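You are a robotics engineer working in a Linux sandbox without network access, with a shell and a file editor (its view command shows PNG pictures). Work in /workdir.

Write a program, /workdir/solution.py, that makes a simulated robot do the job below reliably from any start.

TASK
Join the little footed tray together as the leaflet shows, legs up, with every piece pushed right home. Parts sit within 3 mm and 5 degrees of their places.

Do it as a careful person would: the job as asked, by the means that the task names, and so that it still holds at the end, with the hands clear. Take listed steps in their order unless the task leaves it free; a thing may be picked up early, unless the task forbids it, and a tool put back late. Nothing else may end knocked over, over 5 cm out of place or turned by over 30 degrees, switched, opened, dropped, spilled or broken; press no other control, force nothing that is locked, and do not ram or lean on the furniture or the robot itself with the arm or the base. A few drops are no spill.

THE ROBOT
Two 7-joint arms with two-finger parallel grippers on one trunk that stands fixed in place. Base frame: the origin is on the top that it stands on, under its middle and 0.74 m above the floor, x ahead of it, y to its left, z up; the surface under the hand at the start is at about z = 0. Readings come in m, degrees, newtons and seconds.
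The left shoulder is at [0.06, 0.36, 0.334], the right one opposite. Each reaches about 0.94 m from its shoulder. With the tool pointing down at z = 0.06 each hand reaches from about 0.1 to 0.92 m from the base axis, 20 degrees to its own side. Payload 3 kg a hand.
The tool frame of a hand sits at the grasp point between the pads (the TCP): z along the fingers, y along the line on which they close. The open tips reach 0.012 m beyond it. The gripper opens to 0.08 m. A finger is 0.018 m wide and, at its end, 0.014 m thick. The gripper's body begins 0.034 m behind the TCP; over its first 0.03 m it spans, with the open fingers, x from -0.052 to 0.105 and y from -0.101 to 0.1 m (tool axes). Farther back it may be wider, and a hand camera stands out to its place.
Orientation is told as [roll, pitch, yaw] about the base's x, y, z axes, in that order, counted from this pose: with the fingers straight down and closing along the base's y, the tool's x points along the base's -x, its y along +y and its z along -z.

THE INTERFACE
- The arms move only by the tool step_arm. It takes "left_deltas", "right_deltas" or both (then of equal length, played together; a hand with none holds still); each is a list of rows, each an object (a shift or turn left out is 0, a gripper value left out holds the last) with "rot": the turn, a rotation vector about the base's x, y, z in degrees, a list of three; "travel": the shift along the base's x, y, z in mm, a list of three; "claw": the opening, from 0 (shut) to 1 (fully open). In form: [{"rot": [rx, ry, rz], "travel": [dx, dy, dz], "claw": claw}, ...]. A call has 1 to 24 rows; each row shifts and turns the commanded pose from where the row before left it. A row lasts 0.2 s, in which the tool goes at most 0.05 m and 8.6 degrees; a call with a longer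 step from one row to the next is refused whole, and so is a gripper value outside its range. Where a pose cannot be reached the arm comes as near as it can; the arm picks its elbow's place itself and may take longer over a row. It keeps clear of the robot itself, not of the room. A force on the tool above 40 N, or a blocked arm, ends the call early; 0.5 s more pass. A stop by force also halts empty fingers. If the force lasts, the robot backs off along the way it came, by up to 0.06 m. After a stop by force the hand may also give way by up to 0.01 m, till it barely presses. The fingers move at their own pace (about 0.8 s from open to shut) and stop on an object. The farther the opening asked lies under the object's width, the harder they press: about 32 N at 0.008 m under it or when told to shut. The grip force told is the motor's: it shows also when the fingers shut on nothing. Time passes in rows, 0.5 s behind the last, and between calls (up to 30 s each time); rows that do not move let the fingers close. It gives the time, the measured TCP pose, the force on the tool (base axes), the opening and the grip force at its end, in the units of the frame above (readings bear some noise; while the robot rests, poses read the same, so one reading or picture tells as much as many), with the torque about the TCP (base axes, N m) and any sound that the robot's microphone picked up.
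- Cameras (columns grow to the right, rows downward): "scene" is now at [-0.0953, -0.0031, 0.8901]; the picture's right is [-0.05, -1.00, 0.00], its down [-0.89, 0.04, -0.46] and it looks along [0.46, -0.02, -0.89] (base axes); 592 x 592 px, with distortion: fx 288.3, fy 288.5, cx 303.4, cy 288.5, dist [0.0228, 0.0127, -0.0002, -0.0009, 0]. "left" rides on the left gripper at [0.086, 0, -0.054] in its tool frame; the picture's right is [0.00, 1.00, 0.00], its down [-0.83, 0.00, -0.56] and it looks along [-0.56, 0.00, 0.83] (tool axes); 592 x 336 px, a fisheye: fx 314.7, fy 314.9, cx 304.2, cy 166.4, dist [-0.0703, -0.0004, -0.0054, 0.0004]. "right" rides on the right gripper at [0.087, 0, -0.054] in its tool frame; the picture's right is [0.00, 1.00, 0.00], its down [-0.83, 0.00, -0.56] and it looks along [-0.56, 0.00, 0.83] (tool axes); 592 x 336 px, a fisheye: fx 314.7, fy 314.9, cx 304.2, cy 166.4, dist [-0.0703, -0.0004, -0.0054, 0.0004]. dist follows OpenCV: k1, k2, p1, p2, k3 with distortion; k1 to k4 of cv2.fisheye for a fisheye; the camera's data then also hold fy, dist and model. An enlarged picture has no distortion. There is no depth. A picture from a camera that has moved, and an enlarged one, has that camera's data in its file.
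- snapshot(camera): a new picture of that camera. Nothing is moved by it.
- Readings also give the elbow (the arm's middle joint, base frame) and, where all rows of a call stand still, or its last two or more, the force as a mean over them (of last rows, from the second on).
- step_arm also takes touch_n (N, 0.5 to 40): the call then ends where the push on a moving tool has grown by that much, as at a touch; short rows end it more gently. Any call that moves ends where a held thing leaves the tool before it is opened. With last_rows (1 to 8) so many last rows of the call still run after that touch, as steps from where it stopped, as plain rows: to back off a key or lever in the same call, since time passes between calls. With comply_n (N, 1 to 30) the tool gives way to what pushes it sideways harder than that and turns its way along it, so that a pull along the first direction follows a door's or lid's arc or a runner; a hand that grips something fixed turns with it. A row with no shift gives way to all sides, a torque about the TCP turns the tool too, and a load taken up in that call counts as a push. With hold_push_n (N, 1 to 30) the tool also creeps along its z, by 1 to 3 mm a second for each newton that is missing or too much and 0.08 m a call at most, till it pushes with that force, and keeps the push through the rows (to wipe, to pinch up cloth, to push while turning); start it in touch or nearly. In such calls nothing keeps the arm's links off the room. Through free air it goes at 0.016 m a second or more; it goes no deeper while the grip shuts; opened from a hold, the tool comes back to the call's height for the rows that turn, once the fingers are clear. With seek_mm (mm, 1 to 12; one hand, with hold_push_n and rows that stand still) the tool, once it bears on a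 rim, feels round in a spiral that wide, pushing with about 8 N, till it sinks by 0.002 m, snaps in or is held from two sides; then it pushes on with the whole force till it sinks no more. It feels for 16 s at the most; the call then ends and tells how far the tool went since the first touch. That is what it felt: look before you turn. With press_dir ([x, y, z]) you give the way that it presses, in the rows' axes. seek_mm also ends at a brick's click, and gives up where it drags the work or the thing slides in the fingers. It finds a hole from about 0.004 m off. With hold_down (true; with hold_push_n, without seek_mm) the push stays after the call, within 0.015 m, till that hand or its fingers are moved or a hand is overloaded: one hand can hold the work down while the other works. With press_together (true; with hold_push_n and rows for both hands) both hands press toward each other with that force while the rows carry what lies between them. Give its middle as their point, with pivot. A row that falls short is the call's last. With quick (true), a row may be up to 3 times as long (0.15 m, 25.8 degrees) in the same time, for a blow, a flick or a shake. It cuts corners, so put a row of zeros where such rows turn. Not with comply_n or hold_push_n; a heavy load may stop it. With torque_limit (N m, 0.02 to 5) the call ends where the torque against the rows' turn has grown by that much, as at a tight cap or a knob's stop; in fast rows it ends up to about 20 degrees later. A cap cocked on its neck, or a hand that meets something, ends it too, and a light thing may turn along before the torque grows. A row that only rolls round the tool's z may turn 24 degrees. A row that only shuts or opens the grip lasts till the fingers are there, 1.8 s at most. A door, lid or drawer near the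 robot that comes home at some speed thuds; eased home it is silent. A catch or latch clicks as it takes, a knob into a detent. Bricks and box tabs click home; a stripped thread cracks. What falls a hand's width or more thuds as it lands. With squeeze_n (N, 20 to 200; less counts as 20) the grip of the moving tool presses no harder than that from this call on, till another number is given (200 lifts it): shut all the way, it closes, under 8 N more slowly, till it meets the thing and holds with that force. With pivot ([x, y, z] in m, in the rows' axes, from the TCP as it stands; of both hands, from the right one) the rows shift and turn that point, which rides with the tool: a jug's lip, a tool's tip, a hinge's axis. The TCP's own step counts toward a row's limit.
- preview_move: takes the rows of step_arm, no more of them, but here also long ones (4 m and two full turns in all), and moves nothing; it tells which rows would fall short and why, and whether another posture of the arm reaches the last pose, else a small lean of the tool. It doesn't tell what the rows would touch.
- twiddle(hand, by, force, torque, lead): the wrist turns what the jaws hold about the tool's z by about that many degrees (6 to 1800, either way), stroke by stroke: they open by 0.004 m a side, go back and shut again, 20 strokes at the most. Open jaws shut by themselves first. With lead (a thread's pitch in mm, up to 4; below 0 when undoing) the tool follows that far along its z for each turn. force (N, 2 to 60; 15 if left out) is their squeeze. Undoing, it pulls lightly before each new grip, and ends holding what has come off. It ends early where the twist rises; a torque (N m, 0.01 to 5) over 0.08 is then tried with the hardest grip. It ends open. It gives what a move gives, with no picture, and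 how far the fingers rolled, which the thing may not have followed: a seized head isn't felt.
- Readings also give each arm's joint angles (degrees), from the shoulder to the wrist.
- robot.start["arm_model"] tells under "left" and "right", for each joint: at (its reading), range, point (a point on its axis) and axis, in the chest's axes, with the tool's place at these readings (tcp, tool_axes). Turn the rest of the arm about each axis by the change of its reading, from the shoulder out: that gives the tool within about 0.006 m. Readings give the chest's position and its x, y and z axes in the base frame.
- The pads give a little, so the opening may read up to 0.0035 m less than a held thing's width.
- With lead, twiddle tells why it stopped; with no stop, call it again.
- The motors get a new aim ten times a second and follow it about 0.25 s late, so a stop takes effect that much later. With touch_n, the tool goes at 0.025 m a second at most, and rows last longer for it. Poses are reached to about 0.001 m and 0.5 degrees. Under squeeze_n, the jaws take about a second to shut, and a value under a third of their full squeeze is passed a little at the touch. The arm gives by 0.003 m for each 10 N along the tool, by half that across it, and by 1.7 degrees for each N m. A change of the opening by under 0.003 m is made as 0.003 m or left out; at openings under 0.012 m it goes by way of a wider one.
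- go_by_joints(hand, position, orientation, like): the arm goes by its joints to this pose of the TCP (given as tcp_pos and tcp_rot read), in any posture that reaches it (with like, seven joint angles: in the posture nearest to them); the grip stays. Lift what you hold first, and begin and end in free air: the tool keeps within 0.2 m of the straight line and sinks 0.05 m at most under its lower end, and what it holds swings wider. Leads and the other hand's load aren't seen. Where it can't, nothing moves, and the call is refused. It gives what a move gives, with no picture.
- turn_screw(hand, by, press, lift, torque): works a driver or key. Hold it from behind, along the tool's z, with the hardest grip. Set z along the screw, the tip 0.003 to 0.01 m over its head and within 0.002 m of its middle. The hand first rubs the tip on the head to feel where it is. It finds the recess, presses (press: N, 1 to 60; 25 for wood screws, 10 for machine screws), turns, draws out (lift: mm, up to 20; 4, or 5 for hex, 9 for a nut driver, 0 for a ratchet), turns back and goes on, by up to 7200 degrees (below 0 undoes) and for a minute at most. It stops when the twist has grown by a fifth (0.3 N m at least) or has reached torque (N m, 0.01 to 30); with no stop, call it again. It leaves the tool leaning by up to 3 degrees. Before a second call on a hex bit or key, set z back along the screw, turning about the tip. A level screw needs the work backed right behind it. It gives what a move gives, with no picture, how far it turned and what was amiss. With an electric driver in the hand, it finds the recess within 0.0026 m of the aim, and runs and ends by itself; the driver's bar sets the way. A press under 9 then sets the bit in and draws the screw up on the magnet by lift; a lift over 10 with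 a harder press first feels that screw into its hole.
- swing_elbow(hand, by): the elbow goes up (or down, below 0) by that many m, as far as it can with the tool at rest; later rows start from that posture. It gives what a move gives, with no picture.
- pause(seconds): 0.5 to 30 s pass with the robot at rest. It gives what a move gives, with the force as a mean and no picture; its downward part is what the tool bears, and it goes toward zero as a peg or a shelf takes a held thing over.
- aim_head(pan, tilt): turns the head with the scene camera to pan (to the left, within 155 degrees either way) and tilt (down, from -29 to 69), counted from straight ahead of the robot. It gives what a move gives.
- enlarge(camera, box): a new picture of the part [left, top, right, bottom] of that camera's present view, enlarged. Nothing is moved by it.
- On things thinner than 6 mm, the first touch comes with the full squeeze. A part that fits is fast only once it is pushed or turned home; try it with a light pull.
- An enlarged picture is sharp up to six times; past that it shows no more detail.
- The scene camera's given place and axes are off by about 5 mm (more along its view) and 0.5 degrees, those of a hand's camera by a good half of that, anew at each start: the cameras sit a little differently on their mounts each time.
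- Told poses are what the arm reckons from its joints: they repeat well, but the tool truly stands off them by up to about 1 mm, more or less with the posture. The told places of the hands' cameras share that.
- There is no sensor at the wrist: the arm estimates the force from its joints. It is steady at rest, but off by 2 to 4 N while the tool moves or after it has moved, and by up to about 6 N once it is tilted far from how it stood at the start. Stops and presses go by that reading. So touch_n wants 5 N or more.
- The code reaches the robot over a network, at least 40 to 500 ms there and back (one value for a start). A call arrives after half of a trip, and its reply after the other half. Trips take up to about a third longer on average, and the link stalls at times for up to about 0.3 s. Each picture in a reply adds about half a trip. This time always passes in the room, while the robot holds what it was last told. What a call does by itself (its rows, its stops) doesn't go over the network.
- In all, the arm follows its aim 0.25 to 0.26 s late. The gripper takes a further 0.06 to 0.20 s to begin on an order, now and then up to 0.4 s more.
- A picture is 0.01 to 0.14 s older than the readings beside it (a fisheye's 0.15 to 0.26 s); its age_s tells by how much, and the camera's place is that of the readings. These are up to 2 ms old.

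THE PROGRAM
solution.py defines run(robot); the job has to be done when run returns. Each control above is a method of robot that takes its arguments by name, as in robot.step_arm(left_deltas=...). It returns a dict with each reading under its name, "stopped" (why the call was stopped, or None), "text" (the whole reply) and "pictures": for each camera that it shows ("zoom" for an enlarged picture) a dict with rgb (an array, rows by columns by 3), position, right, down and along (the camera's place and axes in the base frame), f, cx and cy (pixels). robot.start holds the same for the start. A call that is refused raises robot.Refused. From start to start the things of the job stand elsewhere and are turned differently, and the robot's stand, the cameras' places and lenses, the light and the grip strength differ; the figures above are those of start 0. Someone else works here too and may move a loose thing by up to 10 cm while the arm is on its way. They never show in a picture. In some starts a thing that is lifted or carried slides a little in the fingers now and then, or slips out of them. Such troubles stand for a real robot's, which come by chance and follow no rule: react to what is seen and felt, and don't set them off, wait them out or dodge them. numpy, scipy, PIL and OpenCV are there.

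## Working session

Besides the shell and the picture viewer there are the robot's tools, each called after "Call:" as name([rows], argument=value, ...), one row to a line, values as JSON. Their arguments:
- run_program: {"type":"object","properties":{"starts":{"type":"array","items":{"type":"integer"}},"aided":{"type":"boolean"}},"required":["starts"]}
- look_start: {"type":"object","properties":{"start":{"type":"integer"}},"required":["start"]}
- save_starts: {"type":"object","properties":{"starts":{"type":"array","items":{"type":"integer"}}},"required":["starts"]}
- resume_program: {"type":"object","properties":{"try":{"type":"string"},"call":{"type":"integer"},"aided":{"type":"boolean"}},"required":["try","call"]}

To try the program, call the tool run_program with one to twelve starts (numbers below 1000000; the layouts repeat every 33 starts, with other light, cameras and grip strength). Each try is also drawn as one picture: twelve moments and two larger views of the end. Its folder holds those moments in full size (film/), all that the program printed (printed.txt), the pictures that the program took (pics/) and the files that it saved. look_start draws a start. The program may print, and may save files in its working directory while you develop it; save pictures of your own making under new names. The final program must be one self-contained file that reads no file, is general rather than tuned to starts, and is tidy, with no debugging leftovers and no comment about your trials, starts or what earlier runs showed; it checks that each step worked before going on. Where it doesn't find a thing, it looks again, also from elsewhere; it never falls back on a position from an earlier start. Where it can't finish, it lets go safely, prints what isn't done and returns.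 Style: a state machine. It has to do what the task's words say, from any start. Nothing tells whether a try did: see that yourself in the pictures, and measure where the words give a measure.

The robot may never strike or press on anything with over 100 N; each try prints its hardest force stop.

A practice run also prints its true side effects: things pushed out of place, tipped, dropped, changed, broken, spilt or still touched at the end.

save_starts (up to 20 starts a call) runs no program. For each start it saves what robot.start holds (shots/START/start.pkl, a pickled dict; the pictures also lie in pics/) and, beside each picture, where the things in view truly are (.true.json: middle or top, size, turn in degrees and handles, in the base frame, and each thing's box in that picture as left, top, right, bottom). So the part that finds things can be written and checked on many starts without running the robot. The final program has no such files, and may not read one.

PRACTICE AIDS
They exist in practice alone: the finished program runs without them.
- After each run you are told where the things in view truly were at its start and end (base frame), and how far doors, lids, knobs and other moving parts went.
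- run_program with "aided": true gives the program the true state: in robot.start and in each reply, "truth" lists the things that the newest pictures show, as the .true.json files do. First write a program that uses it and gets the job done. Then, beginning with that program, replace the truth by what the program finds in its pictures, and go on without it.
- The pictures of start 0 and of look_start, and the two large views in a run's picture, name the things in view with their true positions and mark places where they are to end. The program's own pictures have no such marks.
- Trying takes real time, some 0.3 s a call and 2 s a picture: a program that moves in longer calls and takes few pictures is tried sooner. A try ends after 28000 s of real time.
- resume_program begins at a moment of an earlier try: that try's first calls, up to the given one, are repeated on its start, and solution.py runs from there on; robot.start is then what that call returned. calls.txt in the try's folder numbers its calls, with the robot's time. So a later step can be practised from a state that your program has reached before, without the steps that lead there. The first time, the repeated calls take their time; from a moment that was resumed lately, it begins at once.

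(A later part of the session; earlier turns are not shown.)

```bash
cd /workdir && wc -l src/* && cat src/a_geometry.py src/b_kinds.py
```

```text
  266 src/a_geometry.py
  103 src/b_kinds.py
  274 src/c_vision.py
  141 src/d_hunt.py
  220 src/e_arm.py
  222 src/f_plan.py
  397 src/g_states.py
   80 src/z_dev.py
 1703 total
"""Joins the little footed tray, legs up, in the order of its leaflet.

Lengths are in millimetres, angles in degrees and poses are 4x4 matrices in the base frame.
Every thing has a block model whose edges are fitted to the pictures; the same models keep the
hands clear. A state machine (class Assembler) takes the pieces one by one from look to check.
"""
import itertools
from collections import Counter, namedtuple
from functools import lru_cache

import cv2
import numpy as np
from scipy.optimize import linear_sum_assignment
from scipy.spatial.transform import Rotation

# ---------------------------------------------------------------------------------------------
# Geometry
# ---------------------------------------------------------------------------------------------

X, Y, Z = np.eye(3)


def unit(vectors):
    return vectors / np.maximum(np.linalg.norm(vectors, axis=-1, keepdims=True), 1e-9)


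def pose(position=(0, 0, 0), axes=np.eye(3)):
    result = np.eye(4)
    result[:3, :3], result[:3, 3] = axes, position
    return result


def shift(x=0.0, y=0.0, z=0.0):
    return pose((x, y, z))


def motion(twist):
    """The pose for a shift (first three numbers) and a rotation vector (last three)."""
    return pose(twist[:3], Rotation.from_rotvec(twist[3:], degrees=True).as_matrix())


def turn(axis, angle):
    return motion(np.r_[0, 0, 0, np.asarray(axis) * angle])


def inverse(frame):
    return pose(-frame[:3, :3].T @ frame[:3, 3], frame[:3, :3].T)


def transform(frame, points):
    return points @ frame[:3, :3].T + frame[:3, 3]


def difference(start, end):
    """Shift and rotation vector, in base axes, that lead from one pose to the other."""
    rotation = Rotation.from_matrix(end[:3, :3] @ start[:3, :3].T)
    return np.r_[end[:3, 3] - start[:3, 3], rotation.as_rotvec(degrees=True)]


def displaced(frame, twist):
    """The pose after a shift and a rotation about its own origin, both in base axes."""
    return pose(frame[:3, 3] + twist[:3], motion(twist)[:3, :3] @ frame[:3, :3])


def apart(first, second):
    """Distance and angle between two poses."""
    return np.linalg.norm(difference(first, second).reshape(2, 3), axis=1)


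def angle_between(first, second):
    return np.degrees(np.arccos(np.clip(unit(first) @ unit(second), -1, 1)))


def swing(start, end):
    """The shortest rotation that takes one direction to the other."""
    return turn(unit(np.cross(start, end)), angle_between(start, end))


def heading(vector):
    return np.degrees(np.arctan2(vector[1], vector[0]))


def wrapped(angle, middle=0.0):
    return (angle - middle + 180) % 360 - 180 + middle


def levelled(frame):
    """The pose that stands flat on the table below the given one."""
    return shift(*frame[:2, 3]) @ turn(Z, heading(frame[:3, 0]))


def ramp(value, low, high):
    return np.clip((value - low) / (high - low), 0, 1)


# ---------------------------------------------------------------------------------------------
# Block models
# ---------------------------------------------------------------------------------------------

PLAIN, VAGUE, RED = 0.0, 0.5, 1.0  # how red a surface looks; the pieces are lacquered red


def block(length, width, bottom, top, x=0.0, y=0.0, tone=RED):
    return [x - length / 2, y - width / 2, bottom, x + length / 2, y + width / 2, top, tone]


def loop(corners):
    return list(zip(corners, corners[1:] + corners[:1]))


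def rim(box, z):
    x0, y0, _, x1, y1 = box[:5]
    return loop([(x0, y0, z), (x1, y0, z), (x1, y1, z), (x0, y1, z)])


def wireframe(box):
    bottom, top = rim(box, box[2]), rim(box, box[5])
    return bottom + top + [(low[0], high[0]) for low, high in zip(bottom, top)]


class Shape:
    """Axis-parallel blocks, and points along the lines that show as edges in a picture."""

    def __init__(self, blocks, lines=(), slack=1.0):
        self.blocks = np.array(blocks, float)
        self.low, self.high, self.tones = self.blocks[:, :3], self.blocks[:, 3:6], self.blocks[:, 6]
        self.bounds = self.low.min(0), self.high.max(0)
        self.middle = np.mean(self.bounds, 0)
        self.corners = np.array(list(itertools.product(*np.transpose(self.bounds))))
        self.lines = np.array(lines, float).reshape(-1, 2, 3)
        self.slack = slack  # how deep a line may lie within the blocks
        points, tangents = [], []
        for start, end in self.lines:
            count = int(np.clip(np.sqrt(np.linalg.norm(end - start)) * 1.5, 2, 22))
            points += [start + (end - start) * (k + 1) / (count + 1) for k in range(count)]
            tangents += [unit(end - start)] * count
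        self.points, self.tangents = np.reshape(points, (-1, 3)), np.reshape(tangents, (-1, 3))


class Thing:
    def __init__(self, name, shape, where):
        self.name, self.shape, self.pose = name, shape, where

    @property
    def middle(self):
        return transform(self.pose, self.shape.middle)


def entry_depths(origin, rays, low, high):
    """Where each ray enters each block; infinite where it misses."""
    steps = 1 / np.where(np.abs(rays) < 1e-9, 1e-9, rays)
    near, far = 0.0, np.inf
    for axis in range(3):
        first = steps[:, axis, None] * (low[:, axis] - origin[axis])
        second = steps[:, axis, None] * (high[:, axis] - origin[axis])
        near = np.maximum(near, np.minimum(first, second))
        far = np.minimum(far, np.maximum(first, second))
    return np.where(near < far, near, np.inf)


def cast(origin, rays, things):
    """Depth and tone of what each ray meets first."""
    depth, tone = np.full(len(rays), np.inf), np.full(len(rays), PLAIN)
    for thing in things:
        shape = thing.shape
        start, local = transform(inverse(thing.pose), origin), rays @ thing.pose[:3, :3]
        outer = entry_depths(start, local, shape.bounds[0][None], shape.bounds[1][None])[:, 0]
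        index = np.flatnonzero(outer < depth)
        depths = entry_depths(start, local[index], shape.low, shape.high)
        nearer = depths.min(1) < depth[index]
        depth[index[nearer]] = depths.min(1)[nearer]
        tone[index[nearer]] = shape.tones[depths.argmin(1)[nearer]]
    return depth, tone


def clearance(shape, poses, things):
    """The least room between a shape, at any of the poses, and the things (separating axes)."""
    least = 100.0
    for thing in things:
        local = inverse(thing.pose) @ np.reshape(poses, (-1, 4, 4))
        corners = shape.corners @ local[:, :3, :3].transpose(0, 2, 1) + local[:, None, :3, 3]
        low, high = thing.shape.bounds
        local = local[np.maximum(corners.min(1) - high, low - corners.max(1)).max(1) < least]
        if not len(local):
            continue
        own = local[:, :3, :3].transpose(0, 2, 1)
        fixed = np.broadcast_to(np.eye(3), own.shape)
        crossed = unit(np.cross(own[:, :, None], fixed[:, None])).reshape(-1, 9, 3)
        axes = np.concatenate([own, fixed, crossed], 1).transpose(0, 2, 1)
        middles = (shape.low + shape.high) / 2 @ own + local[:, None, :3, 3]
        radii = (shape.high - shape.low) / 2 @ np.abs(own @ axes)
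        other_middles = (thing.shape.low + thing.shape.high) / 2 @ axes
        other_radii = (thing.shape.high - thing.shape.low) / 2 @ np.abs(axes)
        gaps = np.abs((middles @ axes)[:, :, None] - other_middles[:, None])
        gaps -= radii[:, :, None] + other_radii[:, None]
        usable = np.linalg.norm(axes, axis=1)[:, None, None] > 0.5
        least = min(least, np.where(usable, gaps, -np.inf).max(3).min())
    return least


# ---------------------------------------------------------------------------------------------
# The tray, its boards and its leaflet. A shape's origin is the middle of its underside.
# ---------------------------------------------------------------------------------------------

APRON_PROFILE = ((0, .15, .2, .3, .4, .5, .6, .75, .85, 1),
                 (32.5, 30.3, 29, 31.5, 33, 32.2, 30.7, 35.9, 38, 39.7))


def panel_shape():
    plate = block(270, 204, 0, 20)
    holes = [block(12.8, 12.8, 19, 20.05, x, y, PLAIN) for x in (-103, 103) for y in (-70, 70)]
    holes += [block(160, 8.7, 19, 20.05, 0, y, PLAIN) for y in (-70, 70)]
    holes += [block(8.7, 94, 19, 20.05, x, 0, PLAIN) for x in (-103, 103)]
    return Shape([plate] + holes, [line for box in [plate] + holes for line in rim(box, 20)])


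def apron_shape(length):
    half = [(share * length / 2, height) for share, height in zip(*APRON_PROFILE)]
    top = [(-x, height) for x, height in half[:0:-1]] + half
    tongue = block(length - 24, 8, 0, 8, tone=PLAIN)
    blocks = [block(x1 - x0, 8, 8, (z0 + z1) / 2, (x0 + x1) / 2)
              for (x0, z0), (x1, z1) in zip(top, top[1:])]
    lines = rim(tongue, 0)
    for y in (-4, 4):
        lines += loop([(-length / 2, y, 8)] + [(x, y, z) for x, z in top] + [(length / 2, y, 8)])
        lines += [((x, y, 0), (x, y, 8)) for x in (tongue[0], tongue[3])]
    for x in (-length / 2, length / 2):
        for z in (8, half[-1][1]):
            lines += [((x, -4, z), (x, 0, z)), ((x, 0, z), (x, 4, z))] * 2
    return Shape(blocks + [tongue], lines, slack=3.0)


def leg_shape():
    blocks = [block(12, 12, 0, 8, tone=PLAIN), block(21.6, 21.6, 8, 64), block(15.8, 15.8, 64, 108),
              block(10, 10, 108, 121, tone=PLAIN)]
    return Shape(blocks, [line for box in blocks for line in wireframe(box)])


def bar_shape(length, width, height, hole, spacing):
    bar = block(length, width, 0, height)
    holes = [block(hole, hole, -0.05, height + 0.05, x, 0, VAGUE) for x in (-spacing, spacing)]
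    rims = [line for box in holes for z in (0, height) for line in rim(box, z)]
    return Shape([bar] + holes, wireframe(bar) + rims)


def board_shape():
    plate = block(270, 285, 0, 8, tone=PLAIN)
    rests = ((8, 22, 16, 50, 116), (10, 37, 16, 71, 55), (26, 26, 18, 100, -2),
             (12, 22, 17, 50, -55), (12, 22, 17, 30, -112))
    blocks = [block(length, width, 8, top, side * x, y, PLAIN)
              for length, width, top, x, y in rests for side in (-1, 1)]
    return Shape([plate] + blocks, rim(plate, 8))


def leaflet_shape():
    plate = block(420, 193, 0, 4, tone=VAGUE)
    steps = np.linspace((-96.5, 2), (55, 263), 21)
    sheet = [[-210, y0 - 2, z0, 210, y1 + 2, z1, VAGUE] for (y0, z0), (y1, z1) in zip(steps, steps[1:])]
    edges = loop([(-210, -96.5, 2), (210, -96.5, 2), (210, 55, 263), (-210, 55, 263)])
    edges += [((-210, 96.5, 4), (210, 96.5, 4))] + [((x, -20, 4), (x, 96.5, 4)) for x in (-210, 210)]
    edges += [((x, 90, 4), (x, 50, 130)) for x in (-126, 126)]
    return Shape([plate] + sheet, edges, slack=400.0)


PANEL, BOARD, LEAFLET = panel_shape(), board_shape(), leaflet_shape()
LEAFLET_ZONE = Shape(LEAFLET.blocks + [-4, -4, 0, 4, 4, 4, 0])

# A hold: the axis that the fingers close along, the point between them, the width there, and a
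# cost. Long pieces are best held off their middle, so that the hand's camera sees their near end.
Hold = namedtuple('Hold', 'axis point width cost')


class Kind:
    """One sort of piece: its shape, its places on the panel and how it may be held."""

    def __init__(self, name, shape, places, symmetries, holds, entry, shelf=(), long_axis=X):
        self.name, self.shape, self.places, self.symmetries = name, shape, places, symmetries
        self.holds = holds
        self.entry = entry  # how far above its place it first meets the joint
        self.shelf = shelf  # where such pieces are laid out on a board
        self.long_axis = long_axis


def row_of_holds(axis, height, width, offsets):
    return [Hold(axis, np.array([side * x, 0, height]), width, 0.15 * rank)
            for rank, x in enumerate(offsets) for side in (-1, 1)]


def apron_holds(length, offsets):
    return row_of_holds(Y, 24.0, 8, offsets) + row_of_holds(Z, 16.5, 33, [0.2 * length])


def bar_holds(width, height, offsets):
    return row_of_holds(Y, height / 2, width, offsets) + row_of_holds(Z, height / 2, height, offsets)


HALF_TURNS = [np.eye(4), turn(Z, 180)]
QUARTER_TURNS = [turn(Z, angle) for angle in (0, 90, 180, 270)]
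CROSSWISE = turn(Z, 90)


def either_way_up(height):
    return HALF_TURNS + [spin @ shift(z=height) @ turn(X, 180) for spin in HALF_TURNS]


LONG_APRON = Kind('long apron', apron_shape(183), [shift(0, y, 12) for y in (-70, 70)], HALF_TURNS,
                  apron_holds(183, (14, 36)), 8, [shift(0, -55, 8)])
SHORT_APRON = Kind('short apron', apron_shape(117), [shift(x, 0, 12) @ CROSSWISE for x in (-103, 103)],
                   HALF_TURNS, apron_holds(117, (2, 24, 36)), 8, [shift(0, -112, 8)])
LEG = Kind('leg', leg_shape(), [shift(x, y, 12) for x in (-103, 103) for y in (-70, 70)], QUARTER_TURNS,
           [Hold(axis, np.array([0, 0, z]), width, cost) for axis in (X, Y)
            for z, width, cost in ((95.0, 16, 0), (80.0, 16, 0.3), (40.0, 22, 0.5))],
           8, [shift(x, -2, 9) for x in (-100, 100)], long_axis=Z)
STRETCHER = Kind('stretcher', bar_shape(238, 27, 11, 17, 103), [shift(0, y, 76) for y in (-70, 70)],
                 either_way_up(11), bar_holds(27, 11, (40, 50, 60, 2)), 57, [shift(0, 55, 16)])
RUNNER = Kind('foot runner', bar_shape(190, 22, 14, 11, 70),
              [shift(x, 0, 120) @ CROSSWISE for x in (-103, 103)],
              either_way_up(14), bar_holds(22, 14, (4, 18, 32, 46)), 13)
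LEAFLET_ORDER = (LONG_APRON, SHORT_APRON, LEG, STRETCHER, RUNNER)


def loaded_board_shape():
    """A board with the pieces that have a stand on it."""
    loads = [(kind.shape, where[:3, 3]) for kind in LEAFLET_ORDER for where in kind.shelf] + [(BOARD, np.zeros(3))]
    return Shape(np.concatenate([shape.blocks + np.r_[offset, offset, 0] for shape, offset in loads]),
                 np.concatenate([shape.lines + offset for shape, offset in loads]), slack=2.0)


LOADED_BOARD = loaded_board_shape()


class Piece(Thing):
    def __init__(self, kind, where):
        super().__init__(kind.name, kind.shape, where)
        self.kind = kind
        self.place = None  # its number among the kind's places, once it is joined
        self.lost = False
        self.failures = 0


# ---------------------------------------------------------------------------------------------
# The robot's own body
# ---------------------------------------------------------------------------------------------

FULL_OPENING = 80.0
FINGER_TIP = 12.0
TOOL_DOWN = pose(axes=np.diag([-1.0, 1.0, -1.0]))
HAND_CAMERA = np.array([86.0, 0.0, -54.0])
HAND_CAMERA_AXIS = np.array([-0.563, 0.0, 0.827])

PALM = Shape([block(46, 202, -105, -34, tone=VAGUE), block(64, 64, -110, -88, tone=VAGUE),
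              block(90, 90, -200, -106, tone=VAGUE), block(66, 160, -146, -106, 55, tone=VAGUE),
              block(36, 28, -81, -43, 93, tone=VAGUE), block(62, 16, -98, -63, 53, tone=VAGUE),
              block(32, 36, -79, -40, -38, tone=VAGUE)])
WRIST_CENTRE = np.array([88.0, 0.0, -207.0])
WRIST = Shape([block(200, 160, -290, -145, 55, tone=VAGUE)])  # its x points to the shoulder


@lru_cache(maxsize=None)
def fingers_shape(gap):
    return Shape([block(18, thickness, top, bottom, 0, side * (gap + thickness) / 2, PLAIN)
                  for thickness, top, bottom in ((14, -12, FINGER_TIP), (21, -22, -12), (27, -34, -22))
                  for side in (-1, 1)])


TABLE = Thing('table', Shape([block(4000, 4000, -100, 0, tone=PLAIN)]), np.eye(4))
TRUNK = Thing('trunk', Shape([block(130, 130, 0, 420, tone=VAGUE)]
                             + [block(230, 190, 0, 140, 20, y, VAGUE) for y in (-360, 360)]
                             + [block(150, 150, 140, 420, 60, y, VAGUE) for y in (-360, 360)]), np.eye(4))
```

```bash
cd /workdir && cat src/c_vision.py src/d_hunt.py
```

```text
# ---------------------------------------------------------------------------------------------
# Pictures, and fitting the models to them
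# ---------------------------------------------------------------------------------------------

SEEN = 0.45  # the agreement from which a thing counts as being where it was fitted
MOUNT_DOUBT = np.array([4, 4, 5, 0.5, 0.5, 0.5])  # of a camera's told pose, in its own axes
SHOT_DOUBT = np.array([0.3, 0.3, 0.3, 0.07, 0.07, 0.07])  # what differs from picture to picture


def camera_pose(picture):
    axes = np.transpose([picture[name] for name in ('right', 'down', 'along')])
    return pose(np.array(picture['position']) * 1000, Rotation.from_matrix(axes).as_matrix())


def undistorted(picture):
    """The picture as a pinhole camera would take it: colours, valid pixels, focal length, centre."""
    rgb, focal = picture['rgb'], picture['f']
    centre = np.array([picture['cx'], picture['cy']])
    size, valid = np.array(rgb.shape[1::-1]), np.ones(rgb.shape[:2], np.uint8)
    if picture.get('model') not in ('fisheye', 'radial'):
        return rgb, valid, focal, centre
    fisheye = picture['model'] == 'fisheye'
    border = np.array([90, 24]) * fisheye
    lens = np.array([[focal, 0, centre[0]], [0, picture['fy'], centre[1]], [0, 0, 1]])
    centre = centre + border
    pinhole = np.array([[focal, 0, centre[0]], [0, focal, centre[1]], [0, 0, 1]])
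    make_maps = cv2.fisheye.initUndistortRectifyMap if fisheye else cv2.initUndistortRectifyMap
    maps = make_maps(lens, np.array(picture['dist'], float), np.eye(3), pinhole,
                     tuple(int(n) for n in size + 2 * border), cv2.CV_32FC1)
    rgb = cv2.remap(rgb, *maps, cv2.INTER_CUBIC, borderMode=cv2.BORDER_REPLICATE)
    return rgb, cv2.remap(valid, *maps, cv2.INTER_NEAREST), focal, centre


class View:
    """A picture with its camera's pose. The mount error is shared by all views of a camera."""

    def __init__(self, picture, mount_error, screens=()):
        rgb, valid, self.focal, self.centre = undistorted(picture)
        self.told = camera_pose(picture)
        self.mount_error, self.shot_error = mount_error, np.zeros(6)
        self.screens = list(screens)  # parts of the robot that hide things
        self.valid = cv2.erode(valid, np.ones((7, 7), np.uint8), borderValue=0).astype(np.float32)
        rgb = rgb.astype(np.float32)
        redness = np.log(cv2.GaussianBlur(rgb, (0, 0), 0.8) + 12) @ np.float32([1, -1.6, 0.6])
        counts, steps = np.histogram(redness, 22, (-0.14, 0.08))
        self.image = np.dstack([rgb, redness - np.float32(steps[counts.argmax()] + 0.005)])

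    @property
    def pose(self):
        return self.told @ motion(self.mount_error + self.shot_error)

    def project(self, points):
        local = transform(inverse(self.pose), points)
        return local[..., :2] / np.maximum(local[..., 2:], 1) * self.focal + self.centre

    def rays(self, pixels):
        local = np.c_[(pixels - self.centre) / self.focal, np.ones(len(pixels))]
        return unit(local) @ self.pose[:3, :3].T


def lookup(image, pixels, border=cv2.BORDER_CONSTANT):
    """The image's values at an array (rows, columns, 2) of pixel positions."""
    return cv2.remap(image, pixels.astype(np.float32), None, cv2.INTER_LINEAR, borderMode=border)


class Edges:
    """The edge points of some things that a view can see, and the picture's edges near each."""

    PEAKS = 8

    def __init__(self, view, things, scenery):
        self.view, self.things = view, things
        points = np.concatenate([transform(t.pose, t.shape.points) for t in things])
        tangents = np.concatenate([t.shape.tangents @ t.pose[:3, :3].T for t in things])
        owners = np.concatenate([np.full(len(t.shape.points), n) for n, t in enumerate(things)])
        slacks = np.array([t.shape.slack for t in things])[owners]
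        solids = things + [t for t in scenery if t not in things] + view.screens
        eye = view.pose[:3, 3]
        ranges, rays = np.linalg.norm(points - eye, axis=1), unit(points - eye)
        across = np.cross(rays, tangents)
        seen = (lookup(view.valid, view.project(points)[None])[0] > 0.99) & (rays @ view.pose[:3, 2] > 0.3)
        seen &= (np.linalg.norm(across, axis=1) > 0.2) & (points[:, 2] > -3)
        seen[seen] = cast(eye, rays[seen], solids)[0] > (ranges - slacks)[seen]
        self.points, self.tangents, self.owners = points[seen], tangents[seen], owners[seen]
        across = unit(across[seen])
        self.pixels = view.project(self.points)
        along = unit(view.project(self.points + 0.1 * self.tangents) - self.pixels)
        normal = along[:, ::-1] * [1, -1]
        scale = ((view.project(self.points + 0.1 * across) - self.pixels) * normal).sum(1, keepdims=True) * 10
        stride = np.hypot(1, 0.25 * scale)  # a pixel, or more where rounded corners show up close
        self.along, self.normal = along * stride, normal * stride
        self.gradient = across * scale / stride  # strides along the normal for each mm of shift
        self.tones = [cast(eye, view.rays(self.pixels + side * self.normal), solids)[1] for side in (-2, 2)]
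        self.offsets = self.strengths = None

    def jacobian(self, frame):
        """Strides that each point moves along its normal for a twist about the given frame."""
        moments = np.radians(np.cross(self.points - frame[:3, 3], self.gradient))
        return np.c_[self.gradient @ frame[:3, :3], moments @ frame[:3, :3]]

    def scan(self, reach):
        """Finds the strongest edges along each normal; those with the wrong colours count less."""
        steps = np.arange(-int(reach) - 4, int(reach) + 4.1, 0.5)
        line = self.pixels[:, None] + self.normal[:, None] * steps[:, None]
        profile = np.mean([lookup(self.view.image, line + side * self.along[:, None], cv2.BORDER_REPLICATE)
                           for side in (-2, -1, 0, 1, 2)], 0)
        rgb, redness = profile[..., :3], profile[..., 3]
        slope = np.linalg.norm(rgb[:, 7:-4] - rgb[:, 4:-7], axis=2)
        slope = (slope[:, 1:] + slope[:, :-1]) / 2
        left, middle, right = slope[:, :-2], slope[:, 1:-1], slope[:, 2:]
        offsets = steps[7:-7] + 0.25 * (left - right) / np.minimum(left - 2 * middle + right, -1e-6)
        contrast = middle / (rgb[:, 7:-7].mean(2) + 40)
        strengths = contrast ** 2 / (contrast ** 2 + 0.13 ** 2) * (middle > left) * (middle >= right)
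        before, after = redness[:, 2:-12], redness[:, 12:-2]
        first, second = (tone[:, None] for tone in self.tones)
        fitting = np.select(
            [np.abs(first - second) == 1, np.maximum(first, second) == RED, first + second == PLAIN],
            [ramp((before - after) * (first - second), -0.02, 0.1), ramp(np.maximum(before, after), 0.03, 0.14),
             1 - ramp(np.maximum(before, after), 0.08, 0.2)], 1.0)
        strengths = strengths * (0.12 + 0.88 * fitting)
        best = np.argsort(-strengths, axis=1)[:, :self.PEAKS]
        self.offsets, self.strengths = (np.take_along_axis(a, best, 1) for a in (offsets, strengths))

    def likelihoods(self, moved, blur):
        return self.strengths * np.exp(-0.5 * np.minimum(((self.offsets - moved[:, None]) / blur) ** 2, 60))


class Shifting:
    """Unknown: a rigid motion of some things, with its doubt along and about the frame's axes."""

    def __init__(self, things, doubt, frame=None):
        self.things, self.doubt, self.value = things, np.array(doubt, float), np.zeros(6)
        self.frame = shift(*things[0].middle) if frame is None else frame

    def jacobian(self, edges):
        moved = np.array([thing in self.things for thing in edges.things])[edges.owners]
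        return edges.jacobian(self.frame) * moved[:, None] if moved.any() else None

    def advance(self, step):
        change = self.frame @ motion(step) @ inverse(self.frame)
        for thing in self.things:
            thing.pose = change @ thing.pose
        self.frame, self.value = change @ self.frame, self.value + step


class CameraError:
    """Unknown: the error of a camera's mount or of a single shot (value is that very array)."""

    def __init__(self, value, doubt):
        self.value, self.doubt = value, np.array(doubt, float)

    def jacobian(self, edges):
        view = edges.view
        return -edges.jacobian(view.pose) if self.value is view.mount_error or self.value is view.shot_error else None

    def advance(self, step):
        self.value += step


def climb(score, starts, steps, rounds, rng):
    """Random hill climbing from many starts at once; gives the results, best first."""
    for number in range(rounds):
        noise = rng.normal(size=(len(starts), 12, 6)) * steps * 0.82 ** number
        noise *= rng.random(noise.shape) < 0.6
        noise[:, 0] = 0
        trials = starts[:, None] + noise
        scores = score(trials.reshape(-1, 6)).reshape(len(starts), -1)
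        starts = trials[np.arange(len(starts)), scores.argmax(1)]
    return starts[np.argsort(-scores.max(1))]


def visible_edges(views, things, scenery):
    return [edges for edges in (Edges(view, things, scenery) for view in views) if len(edges.points)]


def search(views, things, scenery, unknown, share):
    """Finds the best value of one unknown within a share of its doubt."""
    rng, spread, terms = np.random.default_rng(0), unknown.doubt * share, []
    for edges in visible_edges(views, things, scenery):
        jacobian = unknown.jacobian(edges)
        if jacobian is None:
            continue
        reach = int(np.clip(2.5 * np.percentile(np.linalg.norm(jacobian * spread, axis=1), 85), 4, 70))
        edges.scan(reach)
        chosen = rng.permutation(len(jacobian))[:350]
        table = np.transpose([edges.likelihoods(np.full(len(jacobian), step), max(1, reach / 16)).max(1)
                              for step in range(-reach, reach + 1)])
        terms.append((jacobian[chosen], np.pad(table[chosen], ((0, 0), (1, 1))), reach))
    if not terms:
        return

    def score(steps):
        total = sum(table[np.arange(len(table)), np.clip(steps @ jacobian.T + reach + 1.5, 0, 2 * reach + 2)
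                          .astype(int)].mean(1) for jacobian, table, reach in terms)
        return total / len(terms) - 0.004 * (((steps + unknown.value) / unknown.doubt) ** 2).sum(1)

    starts = np.r_[np.zeros((1, 6)), rng.normal(size=(2500, 6)) * spread * rng.uniform(0.2, 1.3, (2500, 1))]
    starts = starts[np.argsort(-score(starts))[:24]]
    unknown.advance(climb(score, starts, spread * 0.4, 14, rng)[0])


def refine(views, things, scenery, unknowns, blurs=(1.5, 0.8)):
    """Adjusts all the unknowns together, each edge point drawn to the picture's edges near it."""
    stiffness = np.concatenate([unknown.doubt for unknown in unknowns]) ** -2.0
    for blur in blurs:
        terms = []
        for edges in visible_edges(views, things, scenery):
            edges.scan(3 * blur + 1)
            parts = [(n, unknown.jacobian(edges)) for n, unknown in enumerate(unknowns)]
            parts = [(np.arange(6) + 6 * n, jacobian) for n, jacobian in parts if jacobian is not None]
            if parts:
                terms.append((edges, np.concatenate([p[0] for p in parts]), np.hstack([p[1] for p in parts])))
        values, step = np.concatenate([unknown.value for unknown in unknowns]), np.zeros(len(stiffness))
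        for width in np.linspace(blur, 0.6 * blur, 6):
            matrix, vector = np.diag(stiffness), -stiffness * values
            for edges, columns, jacobian in terms:
                shares = edges.likelihoods(jacobian @ step[columns], width)
                shares /= shares.sum(1, keepdims=True) + 0.25
                matrix[np.ix_(columns, columns)] += jacobian.T * shares.sum(1) @ jacobian
                vector[columns] += jacobian.T @ (shares * edges.offsets).sum(1)
            step = np.linalg.solve(matrix, vector)
        for unknown, part in zip(unknowns, step.reshape(-1, 6)):
            unknown.advance(part)


def agreement(views, thing, scenery):
    """How well the pictures show the thing at its pose, 0 to 1; edges of each direction count alike."""
    matches, directions = [], []
    for edges in visible_edges(views, [thing], scenery):
        edges.scan(3)
        matches.append(edges.likelihoods(np.zeros(len(edges.points)), 1.1).max(1))
        directions.append(np.abs(edges.tangents @ thing.pose[:3, :3]).argmax(1))
    if not matches:
        return 0.0
    matches, directions = np.concatenate(matches), np.concatenate(directions)
    counts, sums = np.bincount(directions, minlength=3), np.bincount(directions, matches, 3)
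    weights = np.minimum(counts, 15 * len(views))
    return float(weights @ (sums / np.maximum(counts, 1)) / max(weights.sum(), 15))


def exposure(views, thing, scenery):
    """How much of the thing the views should show: edge points seen, for each that it has."""
    sharp = sum(ramp(np.linalg.norm(edges.gradient, axis=1), 0.3, 0.8).sum()
                for edges in visible_edges(views, [thing], scenery))
    return sharp / len(thing.shape.points)


def fit(views, things, scenery, unknown):
    """Searches and refines one unknown."""
    for share in (1.0, 0.3):
        search(views, things, scenery, unknown, share)
    refine(views, things, scenery, [unknown])


def track(views, things, scenery, doubt, frame=None):
    """Moves the things together to where the pictures show them; gives the first one's agreement."""
    fit(views, things, scenery, Shifting(things, doubt, frame))
    return agreement(views, things[0], scenery)


def follow(views, things, scenery, doubts, frame=None):
    """Tracks things that have most likely stayed put: a wider doubt has to fit clearly better."""
    before, results = [thing.pose for thing in things], []
    for rank, doubt in enumerate(doubts):
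        quality = track(views, things, scenery, doubt, frame)
        results.append((quality - 0.06 * rank, quality, [thing.pose for thing in things]))
        for thing, where in zip(things, before):
            thing.pose = where
    _, quality, poses = max(results, key=lambda result: result[0])
    for thing, where in zip(things, poses if quality > SEEN else before):
        thing.pose = where
    return quality > SEEN


# ---------------------------------------------------------------------------------------------
# Finding a thing whose pose is not known
# ---------------------------------------------------------------------------------------------

STANDING_DOUBT = np.array([6, 6, 1.0, 0.2, 0.2, 2])  # of a thing that stands flat on the table
LOOSE_DOUBT = np.array([3, 3, 3, 5, 2.5, 2])  # of a piece that lies anyhow; x runs along the piece


class Clues:
    """What a view shows beyond the known things: red patches, and edges with their directions."""

    def __init__(self, view, known):
        self.view = view
        height, width = view.valid.shape
        pixels = np.stack(np.meshgrid(np.arange(0, width, 2), np.arange(0, height, 2)), -1) + 0.5
        rays, eye = view.rays(pixels.reshape(-1, 2)), view.pose[:3, 3]

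        def mask(flags):
            coarse = cv2.dilate(flags.reshape(pixels.shape[:2]).astype(np.float32), np.ones((3, 3)))
            return cv2.resize(coarse, (width, height))

        unhidden = view.valid * (1 - mask(np.isfinite(cast(eye, rays, view.screens)[0])))
        colour = (2 * ramp(view.image[..., 3], 0.05, 0.2) - 1) * (1 - mask(cast(eye, rays, known)[1] > PLAIN))
        rgb = cv2.GaussianBlur(view.image[..., :3], (0, 0), 1.0)
        across, down = (np.gradient(rgb, axis=axis) / (rgb.mean(2, keepdims=True) + 40) for axis in (1, 0))
        xx, yy, xy = (across * across).sum(2), (down * down).sum(2), (across * down).sum(2)
        lines = np.dstack([yy - xx, -2 * xy]) / (xx + yy + 0.04 ** 2)[..., None]
        novel = np.ones_like(unhidden)
        for edges in visible_edges([view], known, []) if known else []:
            for pixel, along in zip(edges.pixels, edges.along):
                cv2.line(novel, *(tuple(int(n) for n in pixel + side * along) for side in (-9, 9)), 0.0, 5)
        self.map = cv2.GaussianBlur(np.dstack([colour, lines * novel[..., None]]).astype(np.float32)
                                    * unhidden[..., None], (0, 0), 1.5)

    def edge_samples(self, count, red, rng):
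        """Pairs of rays through random edge pixels and their neighbours along the edge."""
        weights = np.linalg.norm(self.map[..., 1:], axis=2) ** 3 + 1e-9
        if red:
            weights *= 0.05 + (cv2.dilate(self.map[..., 0], np.ones((7, 7))) > 0.5)
        rows, columns = np.unravel_index(rng.choice(weights.size, count, p=weights.ravel() / weights.sum()),
                                         weights.shape)
        angles = np.arctan2(self.map[rows, columns, 2], self.map[rows, columns, 1]) / 2
        pixels = np.c_[columns, rows]
        return self.view.rays(pixels), self.view.rays(pixels + np.c_[np.cos(angles), np.sin(angles)])

    def support(self, inner, starts, ends):
        """Evidence for each of many poses, given its inner points and short bits of its edges."""
        pixels = self.view.project(starts)
        along = unit(self.view.project(ends) - pixels)
        lines = lookup(self.map, pixels)
        score = 1.5 * (lines[..., 1] * (2 * along[..., 0] ** 2 - 1)
                       + lines[..., 2] * 2 * along[..., 0] * along[..., 1]).mean(1)
        return score + lookup(self.map, self.view.project(inner))[..., 0].mean(1) if inner.size else score


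def red_points(shape, count, rng):
    volumes = (shape.high - shape.low).prod(1) * (shape.tones == RED)
    if not volumes.any():
        return np.zeros((0, 3))
    chosen = rng.choice(len(volumes), count, p=volumes / volumes.sum())
    return rng.uniform(shape.low[chosen], shape.high[chosen])


def guesses(views, thing, known, centre, radius, count=8):
    """Likely poses of a thing within a radius of a point. Pieces may lie anyhow, others stand flat."""
    rng, shape, loose = np.random.default_rng(0), thing.shape, isinstance(thing, Piece)
    clues = [Clues(view, known) for view in views]
    model = lengthwise(thing)
    chosen = rng.choice(len(shape.points), 90)
    inner, corners, starts, ends = (
        transform(inverse(model), points) for points in
        (red_points(shape, 50, rng), shape.corners, shape.points[chosen], (shape.points + shape.tangents)[chosen]))

    def placed(states, points):
        axes = Rotation.from_euler('xyz', states[:, 3:], degrees=True).as_matrix()
        return (points @ axes.transpose(0, 2, 1) + states[:, None, :3]).astype(np.float32)

    def score(states):
        sets = [placed(states, points) for points in (inner, starts, ends)]
        sunk = np.maximum(-placed(states, corners)[..., 2].min(1) - 2, 0)
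        return np.mean([clue.support(*sets) for clue in clues], 0) - 0.1 * sunk

    seeds = []
    for clue in clues:
        number = 60000 // len(clues)
        states, eye = np.zeros((number, 6)), clue.view.pose[:3, 3]
        if loose:
            anyhow = rng.random((3, number)) < 0.35
            states[:, 3] = 90 * rng.integers(4, size=number) + anyhow[0] * rng.uniform(-45, 45, number)
            states[:, 4] = anyhow[1] * rng.normal(0, 12, number)
            if thing.kind.long_axis is Z:
                states[:, 4] += rng.choice([0, 0, -90, 90], number)
            states[:, 2] = np.where(anyhow[2], rng.exponential(30, number), rng.choice([0, 8, 16, 20], number))
        states[:, 2] -= placed(states * [0, 0, 0, 1, 1, 1], corners)[..., 2].min(1)
        pick = rng.integers(len(starts), size=number)
        tilts = Rotation.from_euler('xyz', states[:, 3:], degrees=True)
        spot, tangent = tilts.apply(starts[pick]), tilts.apply((ends - starts)[pick])
        hit, beside = (eye + rays * ((states[:, 2] + spot[:, 2] - eye[2]) / np.minimum(rays[:, 2], -0.05))[:, None]
                       for rays in clue.edge_samples(number, inner.size > 0, rng))
        states[:, 5] = heading((beside - hit).T) - heading(tangent.T) + rng.choice([0, 180], number)
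        states[:, :2] = (hit - Rotation.from_euler('z', states[:, 5:], degrees=True).apply(spot))[:, :2]
        seeds.append(states[np.linalg.norm(states[:, :2] - centre[:2], axis=1) < radius])
    seeds = rng.permutation(np.concatenate(seeds))[:15000]
    if not len(seeds):
        return []
    steps = np.array([6, 6, 4, 10, 3, 3]) if loose else np.array([10, 10, 0, 0, 0, 3])
    found = []
    for state in climb(score, seeds[np.argsort(-score(seeds))[:120]], steps, 14, rng):
        where = pose(state[:3], Rotation.from_euler('xyz', state[3:], degrees=True).as_matrix()) @ inverse(model)
        if len(found) < count and not any(coincide(thing, where, other) for other in found):
            found.append(where)
    return found


def lengthwise(thing):
    """The frame, in the thing's own, that lies at its middle with x along its length."""
    return shift(*thing.shape.middle) @ swing(X, thing.kind.long_axis if isinstance(thing, Piece) else X)


def coincide(thing, first, second, distance=8.0, angle=10.0):
    """Whether two poses of a thing look alike, given its symmetry."""
    symmetries = thing.kind.symmetries if isinstance(thing, Piece) else HALF_TURNS[:1 + (thing.shape is PANEL)]
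    middle = shift(*thing.shape.middle)
    return any((apart(first @ spin @ middle, second @ middle) < (distance, angle)).all() for spin in symmetries)


def hunt(views, thing, known, centre, radius):
    """Puts the thing at the best pose that the views offer and gives its agreement with them."""
    best, best_pose = 0.0, thing.pose
    for where in guesses(views, thing, known, centre, radius):
        thing.pose = where
        if isinstance(thing, Piece):
            quality = track(views, [thing], known, LOOSE_DOUBT, where @ lengthwise(thing))
        else:
            quality = track(views, [thing], known, STANDING_DOUBT)
        if quality > best and clearance(thing.shape, thing.pose, known) > -5:
            best, best_pose = quality, thing.pose
    thing.pose = best_pose
    return best
```

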